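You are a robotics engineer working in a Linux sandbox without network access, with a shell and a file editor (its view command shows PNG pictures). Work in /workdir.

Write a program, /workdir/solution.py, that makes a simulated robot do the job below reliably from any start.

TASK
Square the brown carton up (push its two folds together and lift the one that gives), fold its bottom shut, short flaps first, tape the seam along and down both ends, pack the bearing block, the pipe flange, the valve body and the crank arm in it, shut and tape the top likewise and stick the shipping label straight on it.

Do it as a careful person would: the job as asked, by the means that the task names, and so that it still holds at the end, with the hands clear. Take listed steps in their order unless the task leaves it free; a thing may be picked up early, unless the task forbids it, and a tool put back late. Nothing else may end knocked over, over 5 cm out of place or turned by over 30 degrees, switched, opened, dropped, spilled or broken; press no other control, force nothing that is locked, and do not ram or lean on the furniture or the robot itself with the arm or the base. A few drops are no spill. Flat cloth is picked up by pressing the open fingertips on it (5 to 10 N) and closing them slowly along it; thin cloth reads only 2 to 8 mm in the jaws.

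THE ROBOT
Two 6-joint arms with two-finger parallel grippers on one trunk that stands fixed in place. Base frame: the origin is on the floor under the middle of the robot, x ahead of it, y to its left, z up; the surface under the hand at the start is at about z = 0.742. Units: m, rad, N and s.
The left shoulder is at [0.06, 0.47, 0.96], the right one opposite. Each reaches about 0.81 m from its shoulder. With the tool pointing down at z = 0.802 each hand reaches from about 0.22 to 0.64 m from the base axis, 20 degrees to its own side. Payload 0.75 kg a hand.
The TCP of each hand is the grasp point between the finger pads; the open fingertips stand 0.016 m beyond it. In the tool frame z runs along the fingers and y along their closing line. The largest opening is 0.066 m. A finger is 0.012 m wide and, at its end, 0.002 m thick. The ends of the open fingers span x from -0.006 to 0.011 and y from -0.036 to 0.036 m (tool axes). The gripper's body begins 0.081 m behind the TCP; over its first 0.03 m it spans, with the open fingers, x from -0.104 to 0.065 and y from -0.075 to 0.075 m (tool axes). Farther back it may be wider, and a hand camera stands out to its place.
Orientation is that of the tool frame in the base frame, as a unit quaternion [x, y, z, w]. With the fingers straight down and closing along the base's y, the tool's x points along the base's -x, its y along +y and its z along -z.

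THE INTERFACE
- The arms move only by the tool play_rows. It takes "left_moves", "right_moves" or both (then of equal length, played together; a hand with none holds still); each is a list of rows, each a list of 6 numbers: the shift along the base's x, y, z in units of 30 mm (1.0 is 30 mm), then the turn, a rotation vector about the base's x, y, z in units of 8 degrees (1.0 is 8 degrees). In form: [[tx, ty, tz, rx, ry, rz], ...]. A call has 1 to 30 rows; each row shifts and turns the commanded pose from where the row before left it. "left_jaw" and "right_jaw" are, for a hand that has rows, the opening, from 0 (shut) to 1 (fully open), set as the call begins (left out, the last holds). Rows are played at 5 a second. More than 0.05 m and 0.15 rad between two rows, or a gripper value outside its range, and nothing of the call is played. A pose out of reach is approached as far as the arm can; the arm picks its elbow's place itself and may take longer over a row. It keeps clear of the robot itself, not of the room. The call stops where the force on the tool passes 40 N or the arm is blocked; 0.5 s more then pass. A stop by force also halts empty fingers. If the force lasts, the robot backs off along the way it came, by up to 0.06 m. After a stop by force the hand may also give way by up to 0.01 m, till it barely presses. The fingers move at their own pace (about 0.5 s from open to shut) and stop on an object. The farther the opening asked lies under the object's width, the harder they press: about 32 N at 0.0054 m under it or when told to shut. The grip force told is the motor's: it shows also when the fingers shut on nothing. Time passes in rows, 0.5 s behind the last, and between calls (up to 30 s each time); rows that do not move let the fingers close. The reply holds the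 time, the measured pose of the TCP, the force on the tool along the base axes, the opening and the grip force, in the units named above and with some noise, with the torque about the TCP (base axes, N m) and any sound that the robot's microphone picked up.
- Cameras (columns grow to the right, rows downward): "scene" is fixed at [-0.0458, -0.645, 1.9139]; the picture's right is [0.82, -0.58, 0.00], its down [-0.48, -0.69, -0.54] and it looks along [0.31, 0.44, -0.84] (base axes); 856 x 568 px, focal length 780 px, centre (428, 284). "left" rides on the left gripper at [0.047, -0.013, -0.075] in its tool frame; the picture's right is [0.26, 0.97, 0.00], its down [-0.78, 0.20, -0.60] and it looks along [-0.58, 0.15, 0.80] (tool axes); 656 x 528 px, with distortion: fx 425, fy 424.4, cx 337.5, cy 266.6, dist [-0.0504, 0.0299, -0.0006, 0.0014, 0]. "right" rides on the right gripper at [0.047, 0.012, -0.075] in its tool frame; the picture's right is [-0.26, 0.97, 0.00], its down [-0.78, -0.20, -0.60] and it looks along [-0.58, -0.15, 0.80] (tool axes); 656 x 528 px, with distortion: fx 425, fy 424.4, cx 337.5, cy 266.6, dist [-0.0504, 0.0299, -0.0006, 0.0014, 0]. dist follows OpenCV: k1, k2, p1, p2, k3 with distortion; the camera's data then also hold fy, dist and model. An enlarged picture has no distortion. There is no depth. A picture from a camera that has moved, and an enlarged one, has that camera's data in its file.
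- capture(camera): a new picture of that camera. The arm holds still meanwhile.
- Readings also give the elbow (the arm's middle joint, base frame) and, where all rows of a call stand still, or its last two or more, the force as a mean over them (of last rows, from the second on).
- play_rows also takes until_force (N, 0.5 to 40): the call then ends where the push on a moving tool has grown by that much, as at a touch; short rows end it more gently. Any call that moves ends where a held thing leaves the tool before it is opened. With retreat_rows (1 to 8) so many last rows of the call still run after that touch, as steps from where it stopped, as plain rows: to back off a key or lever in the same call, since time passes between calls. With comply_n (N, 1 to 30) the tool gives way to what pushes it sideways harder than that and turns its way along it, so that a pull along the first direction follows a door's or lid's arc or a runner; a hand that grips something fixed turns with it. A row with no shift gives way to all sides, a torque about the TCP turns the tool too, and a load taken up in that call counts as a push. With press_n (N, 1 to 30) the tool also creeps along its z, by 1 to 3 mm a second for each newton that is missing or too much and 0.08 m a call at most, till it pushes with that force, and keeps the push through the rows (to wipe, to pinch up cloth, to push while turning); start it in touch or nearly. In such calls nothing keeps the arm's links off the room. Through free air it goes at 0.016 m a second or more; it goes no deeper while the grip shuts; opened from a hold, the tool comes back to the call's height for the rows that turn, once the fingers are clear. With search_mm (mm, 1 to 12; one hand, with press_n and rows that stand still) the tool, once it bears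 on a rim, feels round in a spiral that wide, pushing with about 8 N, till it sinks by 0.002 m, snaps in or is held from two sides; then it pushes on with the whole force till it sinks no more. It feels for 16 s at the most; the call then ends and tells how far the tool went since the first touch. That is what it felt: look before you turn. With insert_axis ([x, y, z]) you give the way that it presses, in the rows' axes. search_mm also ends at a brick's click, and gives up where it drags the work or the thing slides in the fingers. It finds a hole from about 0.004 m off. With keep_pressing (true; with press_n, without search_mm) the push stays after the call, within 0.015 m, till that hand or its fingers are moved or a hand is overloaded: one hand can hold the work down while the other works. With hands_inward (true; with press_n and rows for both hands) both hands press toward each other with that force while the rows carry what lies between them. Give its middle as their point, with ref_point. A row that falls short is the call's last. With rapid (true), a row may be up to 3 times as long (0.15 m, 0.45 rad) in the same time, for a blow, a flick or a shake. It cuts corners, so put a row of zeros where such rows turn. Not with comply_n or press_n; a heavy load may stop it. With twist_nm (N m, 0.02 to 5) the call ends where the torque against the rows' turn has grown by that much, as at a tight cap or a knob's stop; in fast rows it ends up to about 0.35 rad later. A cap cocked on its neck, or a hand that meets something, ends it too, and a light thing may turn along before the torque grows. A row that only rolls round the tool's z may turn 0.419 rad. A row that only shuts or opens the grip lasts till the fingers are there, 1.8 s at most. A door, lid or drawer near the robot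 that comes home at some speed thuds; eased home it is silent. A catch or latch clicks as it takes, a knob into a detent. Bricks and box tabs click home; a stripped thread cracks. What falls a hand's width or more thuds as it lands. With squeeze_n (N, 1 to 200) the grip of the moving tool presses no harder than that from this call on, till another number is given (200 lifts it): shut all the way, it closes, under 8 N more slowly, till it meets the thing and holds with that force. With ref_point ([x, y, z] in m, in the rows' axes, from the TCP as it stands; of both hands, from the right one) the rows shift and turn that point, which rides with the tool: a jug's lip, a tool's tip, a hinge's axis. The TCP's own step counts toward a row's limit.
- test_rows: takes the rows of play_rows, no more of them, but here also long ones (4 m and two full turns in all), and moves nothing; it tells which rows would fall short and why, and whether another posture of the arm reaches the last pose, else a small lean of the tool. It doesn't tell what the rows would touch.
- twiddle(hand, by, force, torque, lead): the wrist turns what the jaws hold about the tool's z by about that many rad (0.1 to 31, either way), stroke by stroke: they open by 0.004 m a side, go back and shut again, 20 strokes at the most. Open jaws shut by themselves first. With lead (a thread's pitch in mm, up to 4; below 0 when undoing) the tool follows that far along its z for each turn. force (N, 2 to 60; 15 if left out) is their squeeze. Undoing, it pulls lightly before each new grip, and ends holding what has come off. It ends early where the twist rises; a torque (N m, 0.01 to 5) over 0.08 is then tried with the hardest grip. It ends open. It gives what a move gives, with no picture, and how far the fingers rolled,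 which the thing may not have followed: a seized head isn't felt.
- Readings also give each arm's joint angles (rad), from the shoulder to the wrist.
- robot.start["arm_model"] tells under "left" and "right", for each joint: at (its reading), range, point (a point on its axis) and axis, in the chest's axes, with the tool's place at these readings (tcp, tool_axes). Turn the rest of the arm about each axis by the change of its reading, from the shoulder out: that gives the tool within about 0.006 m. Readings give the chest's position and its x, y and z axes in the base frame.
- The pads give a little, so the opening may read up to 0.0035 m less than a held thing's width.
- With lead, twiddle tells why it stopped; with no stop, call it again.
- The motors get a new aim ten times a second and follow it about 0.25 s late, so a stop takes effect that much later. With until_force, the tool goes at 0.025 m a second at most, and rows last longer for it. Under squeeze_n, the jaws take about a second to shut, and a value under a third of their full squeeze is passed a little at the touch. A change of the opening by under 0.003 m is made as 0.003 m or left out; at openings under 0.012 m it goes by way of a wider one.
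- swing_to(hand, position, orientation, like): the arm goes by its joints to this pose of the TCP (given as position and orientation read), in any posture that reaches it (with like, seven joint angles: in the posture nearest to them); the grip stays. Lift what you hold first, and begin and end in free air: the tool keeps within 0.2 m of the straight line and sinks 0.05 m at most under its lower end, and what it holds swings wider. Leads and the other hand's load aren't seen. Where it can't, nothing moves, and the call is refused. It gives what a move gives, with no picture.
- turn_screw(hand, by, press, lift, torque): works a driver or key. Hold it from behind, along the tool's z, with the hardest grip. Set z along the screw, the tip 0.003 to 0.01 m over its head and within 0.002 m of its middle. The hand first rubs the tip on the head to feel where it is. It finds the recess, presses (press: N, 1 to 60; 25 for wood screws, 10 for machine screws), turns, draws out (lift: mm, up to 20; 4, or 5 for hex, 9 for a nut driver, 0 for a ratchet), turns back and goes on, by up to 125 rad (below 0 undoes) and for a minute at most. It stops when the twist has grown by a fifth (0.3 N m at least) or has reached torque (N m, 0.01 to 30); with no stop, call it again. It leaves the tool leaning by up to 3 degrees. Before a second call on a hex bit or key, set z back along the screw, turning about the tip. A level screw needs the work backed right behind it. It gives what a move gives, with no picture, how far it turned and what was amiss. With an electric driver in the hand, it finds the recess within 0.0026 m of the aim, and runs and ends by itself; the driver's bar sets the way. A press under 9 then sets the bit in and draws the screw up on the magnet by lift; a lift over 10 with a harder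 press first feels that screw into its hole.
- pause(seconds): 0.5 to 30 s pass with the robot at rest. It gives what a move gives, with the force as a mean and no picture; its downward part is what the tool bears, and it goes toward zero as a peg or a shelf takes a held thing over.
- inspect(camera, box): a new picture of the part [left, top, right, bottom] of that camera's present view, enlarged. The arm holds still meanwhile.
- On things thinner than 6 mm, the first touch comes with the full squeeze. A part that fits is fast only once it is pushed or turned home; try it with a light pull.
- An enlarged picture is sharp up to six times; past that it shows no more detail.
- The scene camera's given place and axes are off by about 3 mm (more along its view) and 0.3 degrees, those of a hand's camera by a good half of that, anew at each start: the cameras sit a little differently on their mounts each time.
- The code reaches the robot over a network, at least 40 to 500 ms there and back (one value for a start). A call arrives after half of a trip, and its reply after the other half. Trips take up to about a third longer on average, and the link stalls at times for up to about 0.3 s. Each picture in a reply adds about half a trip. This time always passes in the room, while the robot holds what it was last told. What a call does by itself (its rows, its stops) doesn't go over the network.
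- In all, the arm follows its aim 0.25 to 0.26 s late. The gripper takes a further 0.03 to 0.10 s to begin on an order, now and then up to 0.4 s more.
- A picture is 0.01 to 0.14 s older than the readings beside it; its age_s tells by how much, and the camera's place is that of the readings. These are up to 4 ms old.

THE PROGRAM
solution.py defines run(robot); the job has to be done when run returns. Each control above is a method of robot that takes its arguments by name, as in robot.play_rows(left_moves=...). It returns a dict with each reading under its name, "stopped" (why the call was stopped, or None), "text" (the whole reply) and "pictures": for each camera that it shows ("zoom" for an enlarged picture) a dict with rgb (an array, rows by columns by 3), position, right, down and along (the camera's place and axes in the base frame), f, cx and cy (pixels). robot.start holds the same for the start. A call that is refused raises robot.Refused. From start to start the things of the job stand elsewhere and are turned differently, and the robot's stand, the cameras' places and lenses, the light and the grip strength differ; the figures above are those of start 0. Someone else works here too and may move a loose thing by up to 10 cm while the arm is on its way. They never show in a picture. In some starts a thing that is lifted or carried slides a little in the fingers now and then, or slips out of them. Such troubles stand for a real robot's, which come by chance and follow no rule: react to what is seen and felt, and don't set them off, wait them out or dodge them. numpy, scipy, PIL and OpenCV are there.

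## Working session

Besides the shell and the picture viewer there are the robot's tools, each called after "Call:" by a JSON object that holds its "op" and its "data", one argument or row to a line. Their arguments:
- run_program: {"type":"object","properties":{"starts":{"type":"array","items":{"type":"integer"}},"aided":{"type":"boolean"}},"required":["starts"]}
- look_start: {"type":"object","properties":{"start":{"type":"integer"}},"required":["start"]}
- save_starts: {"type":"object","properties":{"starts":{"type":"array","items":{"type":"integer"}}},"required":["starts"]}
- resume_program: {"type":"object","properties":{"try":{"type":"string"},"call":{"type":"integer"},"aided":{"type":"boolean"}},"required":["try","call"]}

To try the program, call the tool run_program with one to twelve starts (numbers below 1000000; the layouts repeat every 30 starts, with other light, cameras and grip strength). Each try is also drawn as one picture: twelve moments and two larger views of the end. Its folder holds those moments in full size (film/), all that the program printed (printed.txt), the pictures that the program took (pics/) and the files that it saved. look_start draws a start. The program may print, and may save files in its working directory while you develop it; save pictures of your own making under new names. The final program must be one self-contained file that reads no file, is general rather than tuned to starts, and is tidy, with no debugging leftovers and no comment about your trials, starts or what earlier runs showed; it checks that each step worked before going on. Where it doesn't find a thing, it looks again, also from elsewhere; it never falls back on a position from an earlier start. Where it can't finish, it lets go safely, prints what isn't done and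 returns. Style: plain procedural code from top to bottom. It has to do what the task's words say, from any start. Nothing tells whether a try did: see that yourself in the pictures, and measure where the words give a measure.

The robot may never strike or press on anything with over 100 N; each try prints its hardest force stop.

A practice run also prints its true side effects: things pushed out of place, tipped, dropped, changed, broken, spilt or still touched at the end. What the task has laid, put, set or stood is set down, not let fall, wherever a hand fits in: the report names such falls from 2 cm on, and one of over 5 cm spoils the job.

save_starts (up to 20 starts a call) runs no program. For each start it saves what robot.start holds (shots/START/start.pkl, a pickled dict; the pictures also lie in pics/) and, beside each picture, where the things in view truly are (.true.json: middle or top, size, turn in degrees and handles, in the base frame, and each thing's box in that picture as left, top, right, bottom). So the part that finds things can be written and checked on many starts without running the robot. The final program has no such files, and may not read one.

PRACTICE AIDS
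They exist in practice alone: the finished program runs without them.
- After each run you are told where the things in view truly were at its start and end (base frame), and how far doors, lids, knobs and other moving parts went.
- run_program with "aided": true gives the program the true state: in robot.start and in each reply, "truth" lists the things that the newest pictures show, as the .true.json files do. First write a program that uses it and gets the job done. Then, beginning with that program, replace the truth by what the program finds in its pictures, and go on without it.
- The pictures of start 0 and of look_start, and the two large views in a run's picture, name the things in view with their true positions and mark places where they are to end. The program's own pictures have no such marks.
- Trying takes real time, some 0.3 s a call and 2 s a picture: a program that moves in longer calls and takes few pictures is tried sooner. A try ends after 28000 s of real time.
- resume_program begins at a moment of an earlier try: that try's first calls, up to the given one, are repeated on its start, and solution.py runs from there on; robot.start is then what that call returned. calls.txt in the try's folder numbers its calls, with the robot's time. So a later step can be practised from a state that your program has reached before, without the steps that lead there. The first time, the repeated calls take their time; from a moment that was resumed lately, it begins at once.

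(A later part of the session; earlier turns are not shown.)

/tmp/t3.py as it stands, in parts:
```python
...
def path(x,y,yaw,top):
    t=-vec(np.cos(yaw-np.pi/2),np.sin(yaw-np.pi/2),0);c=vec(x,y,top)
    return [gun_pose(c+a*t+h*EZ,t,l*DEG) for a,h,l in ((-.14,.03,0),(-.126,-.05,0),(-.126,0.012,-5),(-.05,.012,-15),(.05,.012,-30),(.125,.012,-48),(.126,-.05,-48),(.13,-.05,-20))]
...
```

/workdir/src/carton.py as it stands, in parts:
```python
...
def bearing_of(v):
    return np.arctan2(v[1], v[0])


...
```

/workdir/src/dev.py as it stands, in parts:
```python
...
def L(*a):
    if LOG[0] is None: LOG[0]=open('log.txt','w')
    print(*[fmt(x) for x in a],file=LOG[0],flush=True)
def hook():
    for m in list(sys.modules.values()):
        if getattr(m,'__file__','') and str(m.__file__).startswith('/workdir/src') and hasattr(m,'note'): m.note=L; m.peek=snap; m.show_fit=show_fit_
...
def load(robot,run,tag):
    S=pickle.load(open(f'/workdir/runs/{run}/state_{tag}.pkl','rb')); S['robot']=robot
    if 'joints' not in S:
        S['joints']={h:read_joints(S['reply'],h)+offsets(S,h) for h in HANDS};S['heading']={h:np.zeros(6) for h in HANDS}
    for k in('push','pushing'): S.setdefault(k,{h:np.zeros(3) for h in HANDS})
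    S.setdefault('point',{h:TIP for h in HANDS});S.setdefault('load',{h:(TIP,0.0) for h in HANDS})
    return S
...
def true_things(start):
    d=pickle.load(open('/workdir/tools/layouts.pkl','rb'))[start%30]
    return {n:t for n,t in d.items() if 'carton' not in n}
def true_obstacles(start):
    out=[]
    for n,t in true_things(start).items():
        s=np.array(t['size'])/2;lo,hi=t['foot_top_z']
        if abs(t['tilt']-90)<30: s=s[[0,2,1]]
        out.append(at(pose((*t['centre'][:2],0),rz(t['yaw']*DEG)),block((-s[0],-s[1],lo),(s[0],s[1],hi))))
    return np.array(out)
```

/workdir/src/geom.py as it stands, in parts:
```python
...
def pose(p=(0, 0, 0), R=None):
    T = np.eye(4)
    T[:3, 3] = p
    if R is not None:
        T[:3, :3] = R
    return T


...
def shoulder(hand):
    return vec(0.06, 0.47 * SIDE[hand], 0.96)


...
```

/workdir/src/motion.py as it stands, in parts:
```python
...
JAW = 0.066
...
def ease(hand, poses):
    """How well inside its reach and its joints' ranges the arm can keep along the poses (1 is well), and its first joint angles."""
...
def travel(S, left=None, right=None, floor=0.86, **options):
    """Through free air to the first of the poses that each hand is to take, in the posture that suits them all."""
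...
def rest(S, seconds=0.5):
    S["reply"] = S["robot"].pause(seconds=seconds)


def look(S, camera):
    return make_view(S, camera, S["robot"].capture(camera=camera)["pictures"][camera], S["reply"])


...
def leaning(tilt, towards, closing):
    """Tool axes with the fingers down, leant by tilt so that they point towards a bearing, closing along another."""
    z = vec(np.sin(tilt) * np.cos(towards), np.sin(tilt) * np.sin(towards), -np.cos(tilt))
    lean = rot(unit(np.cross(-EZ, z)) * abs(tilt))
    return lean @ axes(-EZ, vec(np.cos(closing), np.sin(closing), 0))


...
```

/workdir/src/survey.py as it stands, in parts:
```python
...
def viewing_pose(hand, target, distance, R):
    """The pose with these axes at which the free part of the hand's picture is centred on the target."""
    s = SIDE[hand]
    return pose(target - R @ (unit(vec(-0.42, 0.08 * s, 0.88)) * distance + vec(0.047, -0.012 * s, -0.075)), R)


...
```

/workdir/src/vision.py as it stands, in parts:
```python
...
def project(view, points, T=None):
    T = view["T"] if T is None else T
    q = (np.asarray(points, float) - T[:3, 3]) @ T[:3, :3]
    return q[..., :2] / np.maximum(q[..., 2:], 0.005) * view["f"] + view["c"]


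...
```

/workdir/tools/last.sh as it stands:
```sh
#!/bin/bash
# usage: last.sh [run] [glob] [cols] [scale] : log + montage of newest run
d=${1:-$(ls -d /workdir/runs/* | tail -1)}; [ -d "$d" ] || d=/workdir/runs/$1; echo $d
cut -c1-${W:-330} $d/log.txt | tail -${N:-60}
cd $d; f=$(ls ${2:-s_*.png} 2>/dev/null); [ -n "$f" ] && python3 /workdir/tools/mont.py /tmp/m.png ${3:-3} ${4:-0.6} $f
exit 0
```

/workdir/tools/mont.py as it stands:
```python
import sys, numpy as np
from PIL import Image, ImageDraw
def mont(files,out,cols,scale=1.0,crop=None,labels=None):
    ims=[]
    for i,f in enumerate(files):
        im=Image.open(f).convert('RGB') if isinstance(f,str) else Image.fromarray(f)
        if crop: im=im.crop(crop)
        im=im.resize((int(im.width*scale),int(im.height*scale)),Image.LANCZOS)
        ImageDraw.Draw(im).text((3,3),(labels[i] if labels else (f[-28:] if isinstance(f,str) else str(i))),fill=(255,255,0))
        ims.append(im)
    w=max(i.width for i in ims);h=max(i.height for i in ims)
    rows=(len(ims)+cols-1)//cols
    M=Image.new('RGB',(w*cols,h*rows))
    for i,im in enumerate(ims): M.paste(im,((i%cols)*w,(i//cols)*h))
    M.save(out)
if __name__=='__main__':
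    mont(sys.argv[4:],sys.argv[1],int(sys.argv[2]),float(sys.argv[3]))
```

```bash
cd /workdir; cat src/square.py
```

```text
from survey import *

# ---------------------------------------------------------------- squaring up

FOLD_LIMIT = 135 * DEG
# Tilt, bearing of the fingers and bearing of their closing line, as the left hand turns out of the rising wall's way.
LEFT_TURNS = vec((25, 31, -14), (24, 45, 30), (19, 80, 65), (12, 90, 90)) * DEG


def wedge_point(grip):
    """The end of the outer finger's pad, with the jaws open: the wedge that takes a fold at its hinge line."""
    return vec(0.004, SIDE[grip["hand"]] * (-1 if grip["rolled"] else 1) * JAW / 2, 0.016)


def wedge(S, grip):
    return at(inv(grip["frame"]), at(tool(S, grip["hand"]), wedge_point(grip)))


def wedge_pose(grip, u, z, tilt, towards, closing, out=0.0):
    R = grip["frame"][:3, :3] @ ry(-SIDE[grip["hand"]] * out) @ leaning(tilt, towards, closing + (0.0 if grip["rolled"] else np.pi))
    return pose(at(grip["frame"], (u, grip["v"], z)) - R @ wedge_point(grip), R)


def upper_fold(left, fold):
    """Where the fold that gives lies, for the other one at u = left."""
    return vec(left + LENGTH + WIDTH * np.cos(fold), BOARD + WIDTH * np.sin(fold))


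def turn_poses(grip, u):
    return [wedge_pose(grip, u - back, 0.001, *turn) for turn, back in zip(LEFT_TURNS, (0, 0.002, 0.004, 0.004))]


def stop_pose(grip, u, z, fold):
    """The left hand as a stop at the lower fold, leaning away as far as the rising wall needs."""
    return wedge_pose(grip, u, z, *LEFT_TURNS[-1], max(0.0, fold - (42 if grip["rolled"] else 54) * DEG))


def lifting_pose(grip, u, z, fold=0.0):
    return wedge_pose(grip, u, z, 18 * DEG, np.pi, 0.0, max(0.0, fold - 60 * DEG) / 4)


def squaring_grips(frame):
    """Where along its fold each hand takes it, and the way round that suits its arm best."""
    grips = []
    for hand, v in (("left", np.clip(0.15 * frame[0, 0], -0.03, 0.03)), ("right", -0.03)):
        ways = [{"hand": hand, "frame": frame, "v": v, "rolled": rolled} for rolled in (False, True)]
        for grip in ways:
            if hand == "left":
                grip["poses"] = turn_poses(grip, -0.117) + [stop_pose(grip, u, 0.01, a * DEG) for u, a in ((-0.09, 55), (-0.06, 70), (-0.03, 84))]
            else:
                grip["poses"] = [lifting_pose(grip, *upper_fold(u, a * DEG), a * DEG) for u, a in ((-0.11, 0), (-0.02, 84), (-0.02, 135))]
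        grips.append(max(ways, key=lambda grip: ease(hand, grip["poses"])[0]))
        note("grip", hand, ease(hand, grips[-1]["poses"])[0], grips[-1]["rolled"])
    return grips


def squeeze_folds(S, low, high, fold, force, down=0.0):
    """Set both hands to push along the line between the two folds."""
    along = low["frame"][:3, :3] @ unit(np.insert(upper_fold(0, fold), 1, high["v"] - low["v"]))
    force = min(force, strongest_push(S, "right", along))
    S["push"] = {"left": min(0.7 * force, strongest_push(S, "left", along) * 0.8) * along * vec(1, 1, 0) - down * EZ, "right": -force * along}


def spare(S, low, high, fold):
    """By how much the wedges stand farther apart than the folds would at this angle."""
    span = np.linalg.norm(wedge(S, high) - wedge(S, low))
    return span - np.hypot(np.linalg.norm(upper_fold(0, fold) - (0, BOARD)), high["v"] - low["v"])


def slide_onto_fold(S, high, start, end, level):
    """Bring the right wedge in level, putting its height right on the way."""
    S["push"]["right"] = np.zeros(3)
    go(S, "right", lifting_pose(high, start, level), step=0.008)
    for u in np.arange(start - 0.005, end, -0.005):
        go(S, "right", lifting_pose(high, u, level), step=0.005)
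        note("glide", wedge(S, high) * 1000, level * 1000)
        S["bias"]["right"][2] += np.clip(0.55 * (level - wedge(S, high)[2]), -0.003, 0.003)


def break_open(S, low, high, mat):
    """Push the flat carton's folds together at their hinge lines and lift the right one. Returns whether it gave."""
    for height in (0.0092, 0.0078, 0.0106, 0.0092):
        stop = wedge(S, low)[0]
        slide_onto_fold(S, high, min(stop + 0.412, 0.292), stop + 0.366, mat + height)
        u, _, z = wedge(S, high)
        squeeze_folds(S, low, high, FLAT_FOLD, 18.0, 9.0)
        move(S, turn_poses(low, stop)[0], [lifting_pose(high, u, z)] * 3)
        before = spare(S, low, high, FLAT_FOLD)
        move(S, turn_poses(low, stop)[0], lifting_pose(high, u - 0.002, z + 0.028), step=0.004)
        shrunk = before - spare(S, low, high, FLAT_FOLD)
        note("lifted", height, S["push"]["right"], wedge(S, low) * 1000, wedge(S, high) * 1000, before * 1000, shrunk * 1000)
        peek(S, "lifted")
        if abs(before) < 0.008 and 0.001 < shrunk < 0.005:
            return True
        squeeze_folds(S, low, high, FLAT_FOLD, 3.0, 9.0)
        move(S, turn_poses(low, stop)[0], lifting_pose(high, u, z), step=0.005)
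        if abs(before) > 0.008 or shrunk > 0.005:
            break
    return False


def raise_walls(S, low, high, fold):
    """Go on pushing the folds together till the walls stand upright, shoving the carton clear of the left side's things."""
    stop = wedge(S, low)[0]
    over = wedge(S, high)[2] - upper_fold(0, fold)[1]

    def lifted(angle, shift=0.0):
        return lifting_pose(high, *upper_fold(stop + 0.005 + shift, angle) + (0, over), angle)

    before = spare(S, low, high, fold)
    squeeze_folds(S, low, high, 38 * DEG, 6.0, 4.0)
    move(S, stop_pose(low, stop, 0.001, 0.0), [lifted(a) for a in np.linspace(fold, 38 * DEG, 4)[1:]], step=0.006)
    note("38", wedge(S, low) * 1000, wedge(S, high) * 1000, before, spare(S, low, high, 38 * DEG))
    peek(S, "38")
    if abs(spare(S, low, high, 38 * DEG) - before) > 0.009:
        squeeze_folds(S, low, high, fold, 3.0, 4.0)
        move(S, stop_pose(low, stop, 0.001, 0.0), lifted(fold), step=0.008)
        return False
    squeeze_folds(S, low, high, 84 * DEG, 4.0)
    steps = [(a * DEG, 0.095 * (a - 38) / 46) for a in np.linspace(38, 84, 7)[1:]]
    move(S, [stop_pose(low, stop + shift, 0.007, a) for a, shift in steps], [lifted(a, shift) for a, shift in steps], step=0.008)
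    note("84", wedge(S, low) * 1000, wedge(S, high) * 1000)
    peek(S, "84")
    return True


def overbend(S, low, high):
    """The right wedge alone takes the creases as far as they go, since they spring back, and lets them return."""
    turn, corner, left = high["frame"][:3, :3], wedge(S, high), wedge(S, low)[0] + 0.008
    fold = np.arccos(np.clip((corner[0] - left - LENGTH) / WIDTH, -1, 1))
    over = corner[2] - upper_fold(left, fold)[1]

    def sweep(start, end, press, drive):
        radial = turn @ vec(np.cos(end), 0, np.sin(end))
        S["push"]["right"] = -press * radial + drive * np.cross(radial, turn[:, 1])
        go(S, "right", [lifting_pose(high, *upper_fold(left, a) + (0, over), a) for a in np.linspace(start, end, 5)[1:]], step=0.008)
        note("sweep", end / DEG, wedge(S, high) * 1000, S["reply"]["right_contact_force"])

    sweep(fold, 90 * DEG, 12.0, 1.5)
    S["push"]["left"] = np.zeros(3)
    go(S, "left", [shifted(S["aim"]["left"], k * turn @ vec(-0.04, 0, 0.07)) for k in (1, 3)])
    peek(S, "off")
    sweep(90 * DEG, 102 * DEG, 8.0, 1.5)
    sweep(102 * DEG, 116 * DEG, 1.0, 1.5)
    peek(S, "116")
    sweep(116 * DEG, FOLD_LIMIT, 0.0, 3.0)
    peek(S, "135")
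    rest(S, 30)
    peek(S, "135")
    sweep(FOLD_LIMIT, 95 * DEG, 0.0, 0.0)
    go(S, "right", [shifted(S["aim"]["right"], turn @ vec(0.06, 0, up)) for up in (0.002, 0.06)], step=0.012)
    peek(S, "free")


def push_square(S, T, fold):
    """One go at squaring the carton that lies at T with its walls at this angle."""
    low, high = squaring_grips(T @ pose((0, 0, -BOARD)))
    flat = fold < 8 * DEG
    left, corner = turn_poses(low, -LENGTH / 2 - 0.007)[0 if flat else -1], upper_fold(-LENGTH / 2, fold)
    right, up = lifting_pose(high, corner[0] + 0.032, 0.0 if flat else corner[1]), 0.10 * EZ
    travel(S, [shifted(left, up)] + low["poses"][0 if flat else 3:], [shifted(right, up)] + high["poses"], jaws={"left": JAW, "right": JAW})
    move(S, [shifted(left, 0.02 * EZ), shifted(left, 0.01 * EZ)], [shifted(right, 0.02 * EZ), shifted(right, 0.01 * EZ)], step=0.02)
    settle(S, "left")
    S["push"]["left"] = -9 * EZ
    go(S, "left", left, step=0.004)
    if flat:
        feel(S, "right", -EZ, 0.024)
        note("mat", wedge(S, high) * 1000)
        if not break_open(S, low, high, wedge(S, high)[2]):
            return
        fold = 12.5 * DEG
        squeeze_folds(S, low, high, fold, 10.0, 6.0)
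        move(S, turn_poses(low, wedge(S, low)[0])[1:], S["aim"]["right"], turn=0.1)
        peek(S, "spun")
    else:
        slide_onto_fold(S, high, corner[0] + 0.032, wedge(S, low)[0] + corner[0] + LENGTH / 2, corner[1] - 0.002)
    if raise_walls(S, low, high, fold):
        overbend(S, low, high)
```

```bash
cd /workdir; python3 - <<'E'
import pickle
d=pickle.load(open('tools/layouts.pkl','rb'))
for n,t in d[8].items():
    if 'carton' not in n: print(n,t)
print()
for n in ['bearing block','valve body','pipe flange','crank arm']:
    for s in range(30):
        for k,t in d[s].items():
            if n in k: print(s,k,t['centre'],t['size'],t['yaw'],t['tilt'],t['foot_top_z'])
E
```

```text
bearing block {'name': 'bearing block', 'centre': [0.4, 0.297, 0.754], 'size': [0.084, 0.028, 0.041], 'yaw': 110.0, 'tilt': 92, 'foot_top_z': [0.739, 0.768], 'box': [393, 126, 509, 191]}
pipe flange {'name': 'pipe flange', 'centre': [0.323, -0.298, 0.757], 'size': [0.076, 0.044, 0.032], 'yaw': 79.0, 'tilt': 2, 'foot_top_z': [0.74, 0.774]}
valve body {'name': 'valve body', 'centre': [0.474, 0.313, 0.757], 'size': [0.072, 0.036, 0.034], 'yaw': -98.0, 'tilt': 0, 'foot_top_z': [0.74, 0.774], 'box': [388, 211, 463, 279]}
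crank arm {'name': 'crank arm', 'centre': [0.445, -0.506, 0.752], 'size': [0.09, 0.029, 0.024], 'yaw': -4.0, 'tilt': 0, 'foot_top_z': [0.74, 0.764]}
shipping label {'name': 'shipping label', 'centre': [0.586, 0.265, 0.815], 'size': [0.076, 0.114, 0.0], 'yaw': -107.0, 'tilt': 0, 'foot_top_z': [0.814, 0.816], 'box': [272, 308, 414, 419]}
label feeder {'name': 'label feeder', 'centre': [0.611, 0.258, 0.777], 'size': [0.12, 0.118, 0.075], 'yaw': -107.0, 'tilt': 0, 'foot_top_z': [0.74, 0.815], 'box': [240, 275, 409, 438]}

0 bearing block [0.39, 0.24, 0.754] [0.084, 0.028, 0.041] 95.0 92 [0.739, 0.768]
1 bearing block [0.339, 0.483, 0.754] [0.084, 0.028, 0.041] -94.0 92 [0.739, 0.768]
2 bearing block [0.435, 0.369, 0.754] [0.084, 0.028, 0.041] -28.0 92 [0.739, 0.768]
3 bearing block [0.323, 0.351, 0.754] [0.084, 0.028, 0.041] 129.0 92 [0.739, 0.768]
4 bearing block [0.286, 0.263, 0.754] [0.084, 0.028, 0.041] 142.0 92 [0.739, 0.768]
5 bearing block [0.299, 0.334, 0.754] [0.084, 0.028, 0.041] -116.0 92 [0.739, 0.768]
6 bearing block [0.341, 0.403, 0.754] [0.084, 0.028, 0.041] -120.0 92 [0.739, 0.768]
7 bearing block [0.414, 0.215, 0.754] [0.084, 0.028, 0.041] -1.0 92 [0.739, 0.768]
8 bearing block [0.4, 0.297, 0.754] [0.084, 0.028, 0.041] 110.0 92 [0.739, 0.768]
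9 bearing block [0.249, 0.287, 0.754] [0.084, 0.028, 0.041] -5.0 92 [0.739, 0.768]
10 bearing block [0.311, 0.298, 0.754] [0.084, 0.028, 0.041] -55.0 92 [0.739, 0.768]
11 bearing block [0.321, 0.299, 0.754] [0.084, 0.028, 0.041] -111.0 92 [0.739, 0.768]
12 bearing block [0.325, 0.292, 0.754] [0.084, 0.028, 0.041] -40.0 92 [0.739, 0.768]
13 bearing block [0.376, 0.285, 0.754] [0.084, 0.028, 0.041] -28.0 92 [0.739, 0.768]
14 bearing block [0.412, 0.44, 0.754] [0.084, 0.028, 0.041] 77.0 92 [0.739, 0.768]
15 bearing block [0.323, 0.258, 0.754] [0.084, 0.028, 0.041] 107.0 92 [0.739, 0.768]
16 bearing block [0.302, 0.283, 0.754] [0.084, 0.028, 0.041] -49.0 92 [0.739, 0.768]
17 bearing block [0.315, 0.334, 0.754] [0.084, 0.028, 0.041] 153.0 92 [0.739, 0.768]
18 bearing block [0.285, 0.407, 0.754] [0.084, 0.028, 0.041] -33.0 92 [0.739, 0.768]
19 bearing block [0.3, 0.312, 0.754] [0.084, 0.028, 0.041] -170.0 92 [0.739, 0.768]
20 bearing block [0.353, 0.447, 0.754] [0.084, 0.028, 0.041] -34.0 92 [0.739, 0.768]
21 bearing block [0.384, 0.289, 0.754] [0.084, 0.028, 0.041] -172.0 92 [0.739, 0.768]
22 bearing block [0.253, 0.259, 0.754] [0.084, 0.028, 0.041] -123.0 93 [0.738, 0.77]
23 bearing block [0.326, 0.352, 0.754] [0.084, 0.028, 0.041] -139.0 92 [0.739, 0.768]
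24 bearing block [0.391, 0.261, 0.754] [0.084, 0.028, 0.041] 82.0 92 [0.739, 0.768]
25 bearing block [0.445, 0.236, 0.754] [0.084, 0.028, 0.041] 96.0 92 [0.739, 0.768]
26 bearing block [0.389, 0.364, 0.754] [0.084, 0.028, 0.041] 95.0 92 [0.739, 0.768]
27 bearing block [0.392, 0.278, 0.754] [0.084, 0.028, 0.041] 165.0 92 [0.739, 0.768]
28 bearing block [0.404, 0.466, 0.754] [0.084, 0.028, 0.041] -52.0 92 [0.739, 0.768]
29 bearing block [0.35, 0.312, 0.754] [0.084, 0.028, 0.041] 95.0 92 [0.739, 0.768]
0 valve body [0.444, 0.35, 0.757] [0.072, 0.036, 0.034] -10.0 0 [0.74, 0.774]
1 valve body [0.346, 0.31, 0.757] [0.072, 0.036, 0.034] 95.0 0 [0.74, 0.774]
2 valve body [0.286, 0.367, 0.757] [0.072, 0.036, 0.034] -24.0 0 [0.74, 0.774]
3 valve body [0.308, 0.479, 0.757] [0.072, 0.036, 0.034] 122.0 0 [0.74, 0.774]
4 valve body [0.288, 0.428, 0.757] [0.072, 0.036, 0.034] 72.0 0 [0.74, 0.774]
5 valve body [0.421, 0.488, 0.757] [0.072, 0.036, 0.034] -31.0 0 [0.74, 0.774]
6 valve body [0.475, 0.383, 0.757] [0.072, 0.036, 0.034] -3.0 0 [0.74, 0.774]
8 valve body [0.474, 0.313, 0.757] [0.072, 0.036, 0.034] -98.0 0 [0.74, 0.774]
9 valve body [0.26, 0.481, 0.757] [0.072, 0.036, 0.034] -19.0 0 [0.74, 0.774]
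10 valve body [0.467, 0.424, 0.757] [0.072, 0.036, 0.034] -148.0 0 [0.74, 0.774]
11 valve body [0.31, 0.403, 0.757] [0.072, 0.036, 0.034] -81.0 0 [0.74, 0.774]
12 valve body [0.323, 0.441, 0.757] [0.072, 0.036, 0.034] 88.0 0 [0.74, 0.774]
13 valve body [0.38, 0.376, 0.757] [0.072, 0.036, 0.034] 23.0 0 [0.74, 0.774]
14 valve body [0.283, 0.247, 0.757] [0.072, 0.036, 0.034] 22.0 0 [0.74, 0.774]
16 valve body [0.324, 0.41, 0.757] [0.072, 0.036, 0.034] -42.0 0 [0.74, 0.774]
17 valve body [0.261, 0.49, 0.757] [0.072, 0.036, 0.034] -125.0 0 [0.74, 0.774]
18 valve body [0.253, 0.305, 0.757] [0.072, 0.036, 0.034] -106.0 0 [0.74, 0.774]
19 valve body [0.292, 0.485, 0.757] [0.072, 0.036, 0.034] 31.0 0 [0.74, 0.774]
20 valve body [0.343, 0.334, 0.757] [0.072, 0.036, 0.034] -145.0 0 [0.74, 0.774]
21 valve body [0.484, 0.417, 0.757] [0.072, 0.036, 0.034] 72.0 0 [0.74, 0.774]
22 valve body [0.29, 0.429, 0.757] [0.072, 0.036, 0.034] 100.0 0 [0.74, 0.774]
24 valve body [0.382, 0.388, 0.757] [0.072, 0.036, 0.034] 70.0 0 [0.74, 0.774]
25 valve body [0.386, 0.436, 0.757] [0.072, 0.036, 0.034] 145.0 0 [0.74, 0.774]
26 valve body [0.291, 0.335, 0.757] [0.072, 0.036, 0.034] 54.0 0 [0.74, 0.774]
27 valve body [0.373, 0.424, 0.757] [0.072, 0.036, 0.034] -136.0 0 [0.74, 0.774]
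28 valve body [0.386, 0.313, 0.757] [0.072, 0.036, 0.034] -41.0 0 [0.74, 0.774]
29 valve body [0.368, 0.42, 0.757] [0.072, 0.036, 0.034] -100.0 0 [0.74, 0.774]
0 pipe flange [0.354, -0.331, 0.756] [0.076, 0.044, 0.032] -84.0 0 [0.74, 0.772]
1 pipe flange [0.317, -0.331, 0.756] [0.076, 0.044, 0.032] 78.0 0 [0.74, 0.772]
2 pipe flange [0.273, -0.281, 0.757] [0.076, 0.044, 0.032] -61.0 3 [0.739, 0.775]
3 pipe flange [0.288, -0.272, 0.756] [0.076, 0.044, 0.032] -89.0 0 [0.74, 0.772]
4 pipe flange [0.251, -0.331, 0.756] [0.076, 0.044, 0.032] -84.0 0 [0.74, 0.772]
5 pipe flange [0.313, -0.282, 0.756] [0.076, 0.044, 0.032] -96.0 0 [0.74, 0.772]
6 pipe flange [0.247, -0.413, 0.756] [0.076, 0.044, 0.032] 89.0 0 [0.74, 0.772]
7 pipe flange [0.358, -0.292, 0.757] [0.076, 0.044, 0.032] 63.0 2 [0.74, 0.775]
8 pipe flange [0.323, -0.298, 0.757] [0.076, 0.044, 0.032] 79.0 2 [0.74, 0.774]
9 pipe flange [0.269, -0.305, 0.756] [0.076, 0.044, 0.032] -87.0 0 [0.74, 0.772]
10 pipe flange [0.369, -0.335, 0.756] [0.076, 0.044, 0.032] -72.0 0 [0.74, 0.772]
11 pipe flange [0.295, -0.279, 0.756] [0.076, 0.044, 0.032] 125.0 0 [0.74, 0.772]
12 pipe flange [0.319, -0.335, 0.756] [0.076, 0.044, 0.032] -81.0 0 [0.74, 0.772]
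13 pipe flange [0.339, -0.277, 0.756] [0.076, 0.044, 0.032] -151.0 0 [0.74, 0.772]
14 pipe flange [0.315, -0.28, 0.756] [0.076, 0.044, 0.032] -94.0 0 [0.74, 0.772]
15 pipe flange [0.304, -0.331, 0.756] [0.076, 0.044, 0.032] 169.0 0 [0.74, 0.772]
16 pipe flange [0.276, -0.316, 0.756] [0.076, 0.044, 0.032] -85.0 0 [0.74, 0.772]
17 pipe flange [0.266, -0.299, 0.756] [0.076, 0.044, 0.032] -24.0 0 [0.74, 0.772]
18 pipe flange [0.232, -0.272, 0.756] [0.076, 0.044, 0.032] 68.0 0 [0.74, 0.772]
19 pipe flange [0.315, -0.28, 0.756] [0.076, 0.044, 0.032] -94.0 0 [0.74, 0.772]
20 pipe flange [0.312, -0.287, 0.756] [0.076, 0.044, 0.032] -103.0 0 [0.74, 0.772]
21 pipe flange [0.362, -0.301, 0.756] [0.076, 0.044, 0.032] -126.0 0 [0.74, 0.772]
22 pipe flange [0.241, -0.305, 0.756] [0.076, 0.044, 0.032] -159.0 0 [0.74, 0.772]
23 pipe flange [0.32, -0.349, 0.756] [0.076, 0.044, 0.032] 12.0 0 [0.74, 0.772]
24 pipe flange [0.344, -0.342, 0.756] [0.076, 0.044, 0.032] -103.0 0 [0.74, 0.772]
25 pipe flange [0.337, -0.276, 0.757] [0.076, 0.044, 0.032] -30.0 3 [0.739, 0.776]
26 pipe flange [0.344, -0.329, 0.756] [0.076, 0.044, 0.032] -77.0 0 [0.74, 0.772]
27 pipe flange [0.403, -0.336, 0.756] [0.076, 0.044, 0.032] -175.0 0 [0.74, 0.772]
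28 pipe flange [0.354, -0.27, 0.756] [0.076, 0.044, 0.032] 21.0 0 [0.74, 0.772]
29 pipe flange [0.313, -0.284, 0.756] [0.076, 0.044, 0.032] 83.0 0 [0.74, 0.772]
0 crank arm [0.36, -0.424, 0.752] [0.09, 0.029, 0.024] 10.0 0 [0.74, 0.764]
1 crank arm [0.289, -0.498, 0.752] [0.09, 0.029, 0.024] 91.0 0 [0.74, 0.764]
2 crank arm [0.311, -0.532, 0.752] [0.09, 0.029, 0.024] -16.0 0 [0.74, 0.764]
3 crank arm [0.334, -0.504, 0.752] [0.09, 0.029, 0.024] 36.0 0 [0.74, 0.764]
4 crank arm [0.245, -0.459, 0.752] [0.09, 0.029, 0.024] 70.0 0 [0.74, 0.764]
5 crank arm [0.322, -0.432, 0.752] [0.09, 0.029, 0.024] 94.0 0 [0.74, 0.764]
6 crank arm [0.309, -0.544, 0.752] [0.09, 0.029, 0.024] -86.0 0 [0.74, 0.764]
7 crank arm [0.371, -0.409, 0.752] [0.09, 0.029, 0.024] -62.0 0 [0.74, 0.764]
8 crank arm [0.445, -0.506, 0.752] [0.09, 0.029, 0.024] -4.0 0 [0.74, 0.764]
9 crank arm [0.251, -0.424, 0.752] [0.09, 0.029, 0.024] 101.0 0 [0.74, 0.764]
10 crank arm [0.383, -0.446, 0.752] [0.09, 0.029, 0.024] -105.0 0 [0.74, 0.764]
11 crank arm [0.292, -0.432, 0.752] [0.09, 0.029, 0.024] 30.0 0 [0.74, 0.764]
12 crank arm [0.354, -0.49, 0.752] [0.09, 0.029, 0.024] 42.0 0 [0.74, 0.764]
13 crank arm [0.335, -0.408, 0.752] [0.09, 0.029, 0.024] -86.0 0 [0.74, 0.764]
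14 crank arm [0.296, -0.396, 0.752] [0.09, 0.029, 0.024] 85.0 0 [0.74, 0.764]
15 crank arm [0.332, -0.436, 0.752] [0.09, 0.029, 0.024] 93.0 0 [0.74, 0.764]
16 crank arm [0.26, -0.444, 0.752] [0.09, 0.029, 0.024] 130.0 0 [0.74, 0.764]
17 crank arm [0.317, -0.504, 0.752] [0.09, 0.029, 0.024] -24.0 0 [0.74, 0.764]
18 crank arm [0.27, -0.439, 0.752] [0.09, 0.029, 0.024] -86.0 0 [0.74, 0.764]
19 crank arm [0.296, -0.436, 0.752] [0.09, 0.029, 0.024] 48.0 0 [0.74, 0.764]
20 crank arm [0.416, -0.499, 0.752] [0.09, 0.029, 0.024] 175.0 0 [0.74, 0.764]
21 crank arm [0.373, -0.415, 0.752] [0.09, 0.029, 0.024] -101.0 0 [0.74, 0.764]
22 crank arm [0.232, -0.454, 0.752] [0.09, 0.029, 0.024] 74.0 0 [0.74, 0.764]
23 crank arm [0.325, -0.44, 0.752] [0.09, 0.029, 0.024] -29.0 0 [0.74, 0.764]
24 crank arm [0.331, -0.504, 0.752] [0.09, 0.029, 0.024] 26.0 0 [0.74, 0.764]
25 crank arm [0.349, -0.431, 0.752] [0.09, 0.029, 0.024] -71.0 0 [0.74, 0.764]
26 crank arm [0.331, -0.485, 0.752] [0.09, 0.029, 0.024] 72.0 0 [0.74, 0.764]
27 crank arm [0.518, -0.498, 0.752] [0.09, 0.029, 0.024] -121.0 0 [0.74, 0.764]
28 crank arm [0.401, -0.471, 0.752] [0.09, 0.029, 0.024] 84.0 0 [0.74, 0.764]
29 crank arm [0.31, -0.409, 0.752] [0.09, 0.029, 0.024] -141.0 0 [0.74, 0.764]
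```

```bash
cd /workdir
cat >> src/dev.py <<'E'
def keep_view(v,tag):
    pickle.dump({k:v[k] for k in v if k in('rgb','T','f','c','camera','read','hidden','joints','jitter')},open(f'view_{tag}.pkl','wb'))
    cv2.imwrite(f's_v_{tag}.png',v['rgb'][...,::-1])
def load_view(path):
    v=pickle.load(open(path,'rb'))
    soft=cv2.GaussianBlur(v['rgb'].astype(np.float32),(0,0),0.7);log=np.log(soft+6)
    v.update(soft=soft,red=log[...,0]-log[...,1],blue=log[...,2]-log[...,1],light=log[...,1]);return v
E
cat > solution.py <<'E'
import sys
sys.path[:0]=['/workdir/src','/workdir/tools']
from gun import *
from dev import *
hook()
def over(hand,target,distance,swing=0,tilt=-24):
    b=bearing_of(target-shoulder(hand))+swing*DEG
    return viewing_pose(hand,target,distance,leaning(tilt*DEG,b,b+np.pi/2))
def run(robot):
    S=load(robot,'064_start8','splayed');S['obstacles']=true_obstacles(8)
    for k,(l,r,d) in enumerate([((.42,.35),(.40,-.42),.38),((.40,.297),(.323,-.298),.22),((.474,.313),(.445,-.506),.22),((.586,.265),(.53,-.385),.33)]):
        P={h:over(h,vec(*p,.755),d,tilt=-15 if k<3 else -10) for h,p in zip(HANDS,(l,r))}
        L(k,[(ease(h,[P[h]]),P[h][:3,3]) for h in HANDS])
        travel(S,**P,floor=.9,jaws={h:JAW for h in HANDS})
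        rest(S)
        for h in HANDS: keep_view(look(S,h),f'{h}{k}')
    pickle.dump({k:S[k] for k in('errors','errors cov')},open('cal.pkl','wb'))
E
```

```text
(no output)
```

Call:
{"op": "resume_program", "data": {
  "try": "064_start8",
  "call": 383,
  "aided": true
}}

```text
start 8: the program ran to its end; ended at 574 s after 16 calls; force stops 0; side effects: none; picture: runs/065_start8/film.png
truly, at the start (base frame, m): brown carton middle [0.447, 0.015, 0.744], turned -75.0 degrees; bearing block middle [0.4, 0.297, 0.754], turned 110.0 degrees; brown carton inside top [0.404, 0.003, 0.82], turned -75.0 degrees; pipe flange middle [0.323, -0.298, 0.757], turned 79.0 degrees; valve body middle [0.474, 0.313, 0.757], turned -98.0 degrees; crank arm middle [0.445, -0.506, 0.752], turned -4.0 degrees; shipping label middle [0.586, 0.265, 0.815], turned -107.0 degrees; brown carton back bottom flap middle [0.4, -0.153, 0.753], turned to 0.0 degrees (shut 90.0, open 0.0); brown carton front bottom flap middle [0.361, -0.008, 0.744], turned to 0.0 degrees (shut 90.0, open 0.0); brown carton left wall middle [0.438, 0.049, 0.75], turned to 2.0 degrees (shut 90.0, open 0.0); brown carton left bottom flap middle [0.356, 0.027, 0.75], turned to 0.0 degrees (shut 90.0, open 0.0); brown carton back wall middle [0.485, -0.13, 0.753], turned to 178.0 degrees (shut 90.0, open 0.0); brown carton left top flap middle [0.52, 0.07, 0.75], turned to 0.0 degrees (shut 90.0, open 0.0); label feeder middle [0.611, 0.258, 0.777], turned -107.0 degrees; brown carton front top flap middle [0.533, 0.037, 0.744], turned to 0.0 degrees (shut 90.0, open 0.0); brown carton back top flap middle [0.571, -0.107, 0.753], turned to 0.0 degrees (shut 90.0, open 0.0)
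truly, at the end (base frame, m): brown carton middle [0.414, 0.049, 0.794], turned -24.0 degrees; bearing block middle [0.4, 0.297, 0.754], turned 110.0 degrees; brown carton inside top [0.383, -0.021, 0.75], turned -24.0 degrees; pipe flange middle [0.323, -0.298, 0.757], turned 79.0 degrees; valve body middle [0.474, 0.313, 0.757], turned -98.0 degrees; crank arm middle [0.445, -0.506, 0.752], turned -4.0 degrees; shipping label middle [0.586, 0.265, 0.815], turned -107.0 degrees; label feeder middle [0.611, 0.258, 0.777], turned -107.0 degrees; red tape gun middle [0.522, -0.388, 0.769], turned -11.0 degrees; brown carton front top flap middle [0.425, 0.072, 0.873], turned to -42.1 degrees (shut 90.0, open 0.0); brown carton back top flap middle [0.334, -0.113, 0.872], turned to -45.3 degrees (shut 90.0, open 0.0); brown carton right top flap middle [0.481, -0.066, 0.879], turned to 0.2 degrees (shut 90.0, open 0.0); brown carton right wall middle [0.482, -0.066, 0.794], turned to 92.4 degrees (shut 90.0, open 0.0); brown carton back wall middle [0.345, -0.089, 0.794], turned to 87.6 degrees (shut 90.0, open 0.0); brown carton left top flap middle [0.278, 0.026, 0.879], turned to -0.1 degrees (shut 90.0, open 0.0); brown carton front bottom flap middle [0.399, 0.014, 0.744], turned to 90.1 degrees (shut 90.0, open 0.0)
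truly, parts that move: brown carton back bottom flap turns from 90 (shut) to 0 (open) degrees: 0 at the start, 0 to 90 on the way, 90 at the end; brown carton front bottom flap turns from 90 (shut) to 0 (open) degrees: 0 at the start, 0 to 90.2 on the way, 90.1 at the end; brown carton left wall turns from 90 (shut) to 0 (open) degrees: 2 at the start, 2 to 92.4 on the way, 92.4 at the end; brown carton left bottom flap turns from 90 (shut) to 0 (open) degrees: 0 at the start, 0 to 89.9 on the way, 89.8 at the end; brown carton back wall turns from 90 (shut) to 0 (open) degrees: 178 at the start, 87.6 to 178 on the way, 87.6 at the end; brown carton left top flap turns from 90 (shut) to 0 (open) degrees: 0 at the start, -0.1 to 0 on the way, -0.1 at the end; brown carton front top flap turns from 90 (shut) to 0 (open) degrees: 0 at the start, -81.8 to 6.4 on the way, -42.1 at the end; brown carton back top flap turns from 90 (shut) to 0 (open) degrees: 0 at the start, -87.5 to 0.3 on the way, -45.3 at the end
```

```bash
cd /workdir; tools/last.sh "" "s_v*.png" 4 0.7
```

```text
/workdir/runs/065_start8
0 [[[0.9997, [0.3709, 0.0994, 1.5278, 0.013, 1.7759, 0.0501]], [0.3731, 0.3455, 1.0428]], [[0.9997, [0.2001, -0.019, 1.6745, 0.0142, 1.7475, 0.0548]], [0.3546, -0.4074, 1.0428]]]
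1 [[[0.9999, [0.485, 0.3397, 1.7322, 0.0038, 1.3315, 0.0129]], [0.3848, 0.298, 0.886]], [[0.9999, [0.5962, 0.1508, 2.0173, 0.0047, 1.2352, 0.0149]], [0.308, -0.3007, 0.886]]]
2 [[[0.9999, [0.3749, 0.5245, 1.4251, 0.0032, 1.4538, 0.0117]], [0.4588, 0.3124, 0.886]], [[0.9999, [-0.0791, 0.3547, 1.7082, 0.0038, 1.3405, 0.0128]], [0.4316, -0.4987, 0.886]]]
3 [[[0.2409, [0.3991, 0.7537, 0.6545, 0.0051, 1.9079, 0.0288]], [0.5296, 0.2709, 0.9899]], [[0.9998, [0.2117, 0.3539, 1.331, 0.0057, 1.6311, 0.0326]], [0.4735, -0.38, 0.9899]]]
```

View /tmp/m.png

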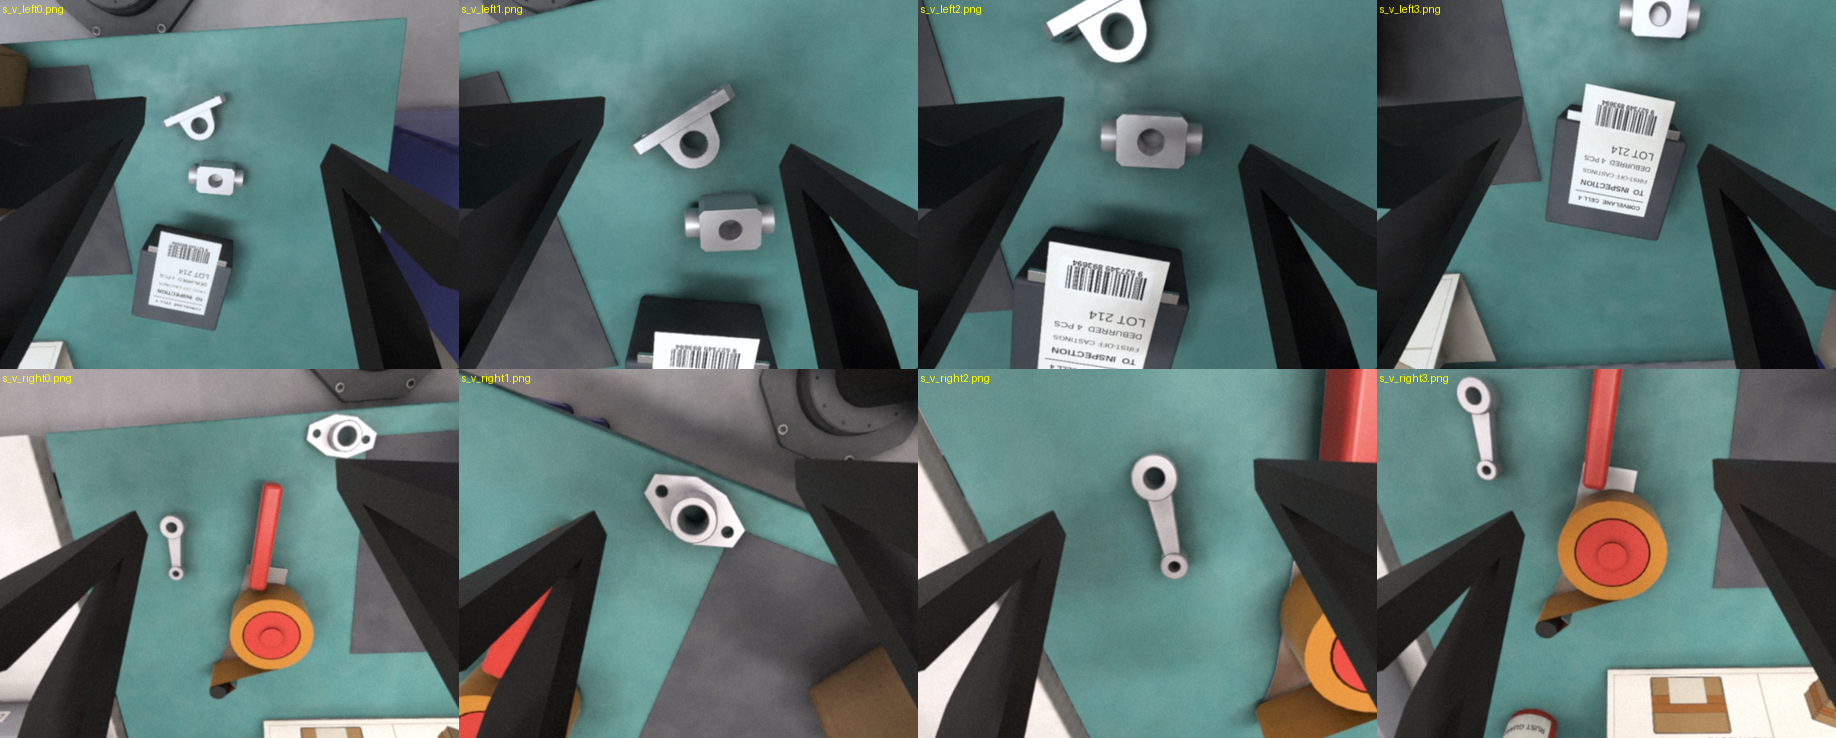

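```bash
cd /workdir; cat > tools/rect.py <<'E'
import sys
sys.path[:0]=['/workdir/src','/workdir/tools']
from gun import *
from dev import *
def rect(v,c,yaw,z,half=(.055,.035),px=.00025,grid=.01):
    xs=np.arange(-half[0],half[0],px);ys=np.arange(half[1],-half[1],-px)
    X,Y=np.meshgrid(xs,ys)
    P=at(pose((c[0],c[1],z),rz(yaw*DEG)),np.stack([X,Y,0*X],-1))
    im=cv2.remap(v['rgb'],project(v,P).astype('f4'),None,cv2.INTER_CUBIC)
    for g in np.arange(-.3,.301,grid):
        col=(255,0,0) if abs(g)<1e-6 else (255,255,0)
        i=int(round((g+half[0])/px));j=int(round((half[1]-g)/px))
        if 0<=i<im.shape[1]: im[::3,i]=col
        if 0<=j<im.shape[0]: im[j,::3]=col
    return im
if __name__=='__main__':
    T=true_things(8);V={k:load_view(f'/workdir/runs/065_start8/view_{k}.pkl') for k in [h+str(i) for h in HANDS for i in range(4)]}
    rows=[]
    for n,specs in (('bearing block',[('left1',.768),('left0',.768),('left1',.74)]),('valve body',[('left2',.774),('left1',.774),('left2',.757)]),('pipe flange',[('right1',.773),('right1',.749),('right0',.749)]),('crank arm',[('right2',.764),('right2',.754),('right0',.754)])):
        rows.append(np.hstack([rect(V[k],T[n]['centre'],T[n]['yaw'],z) for k,z in specs]))
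    cv2.imwrite('/tmp/m.png',np.vstack(rows)[...,::-1])
E
python3 tools/rect.py
```

```text
(no output)
```

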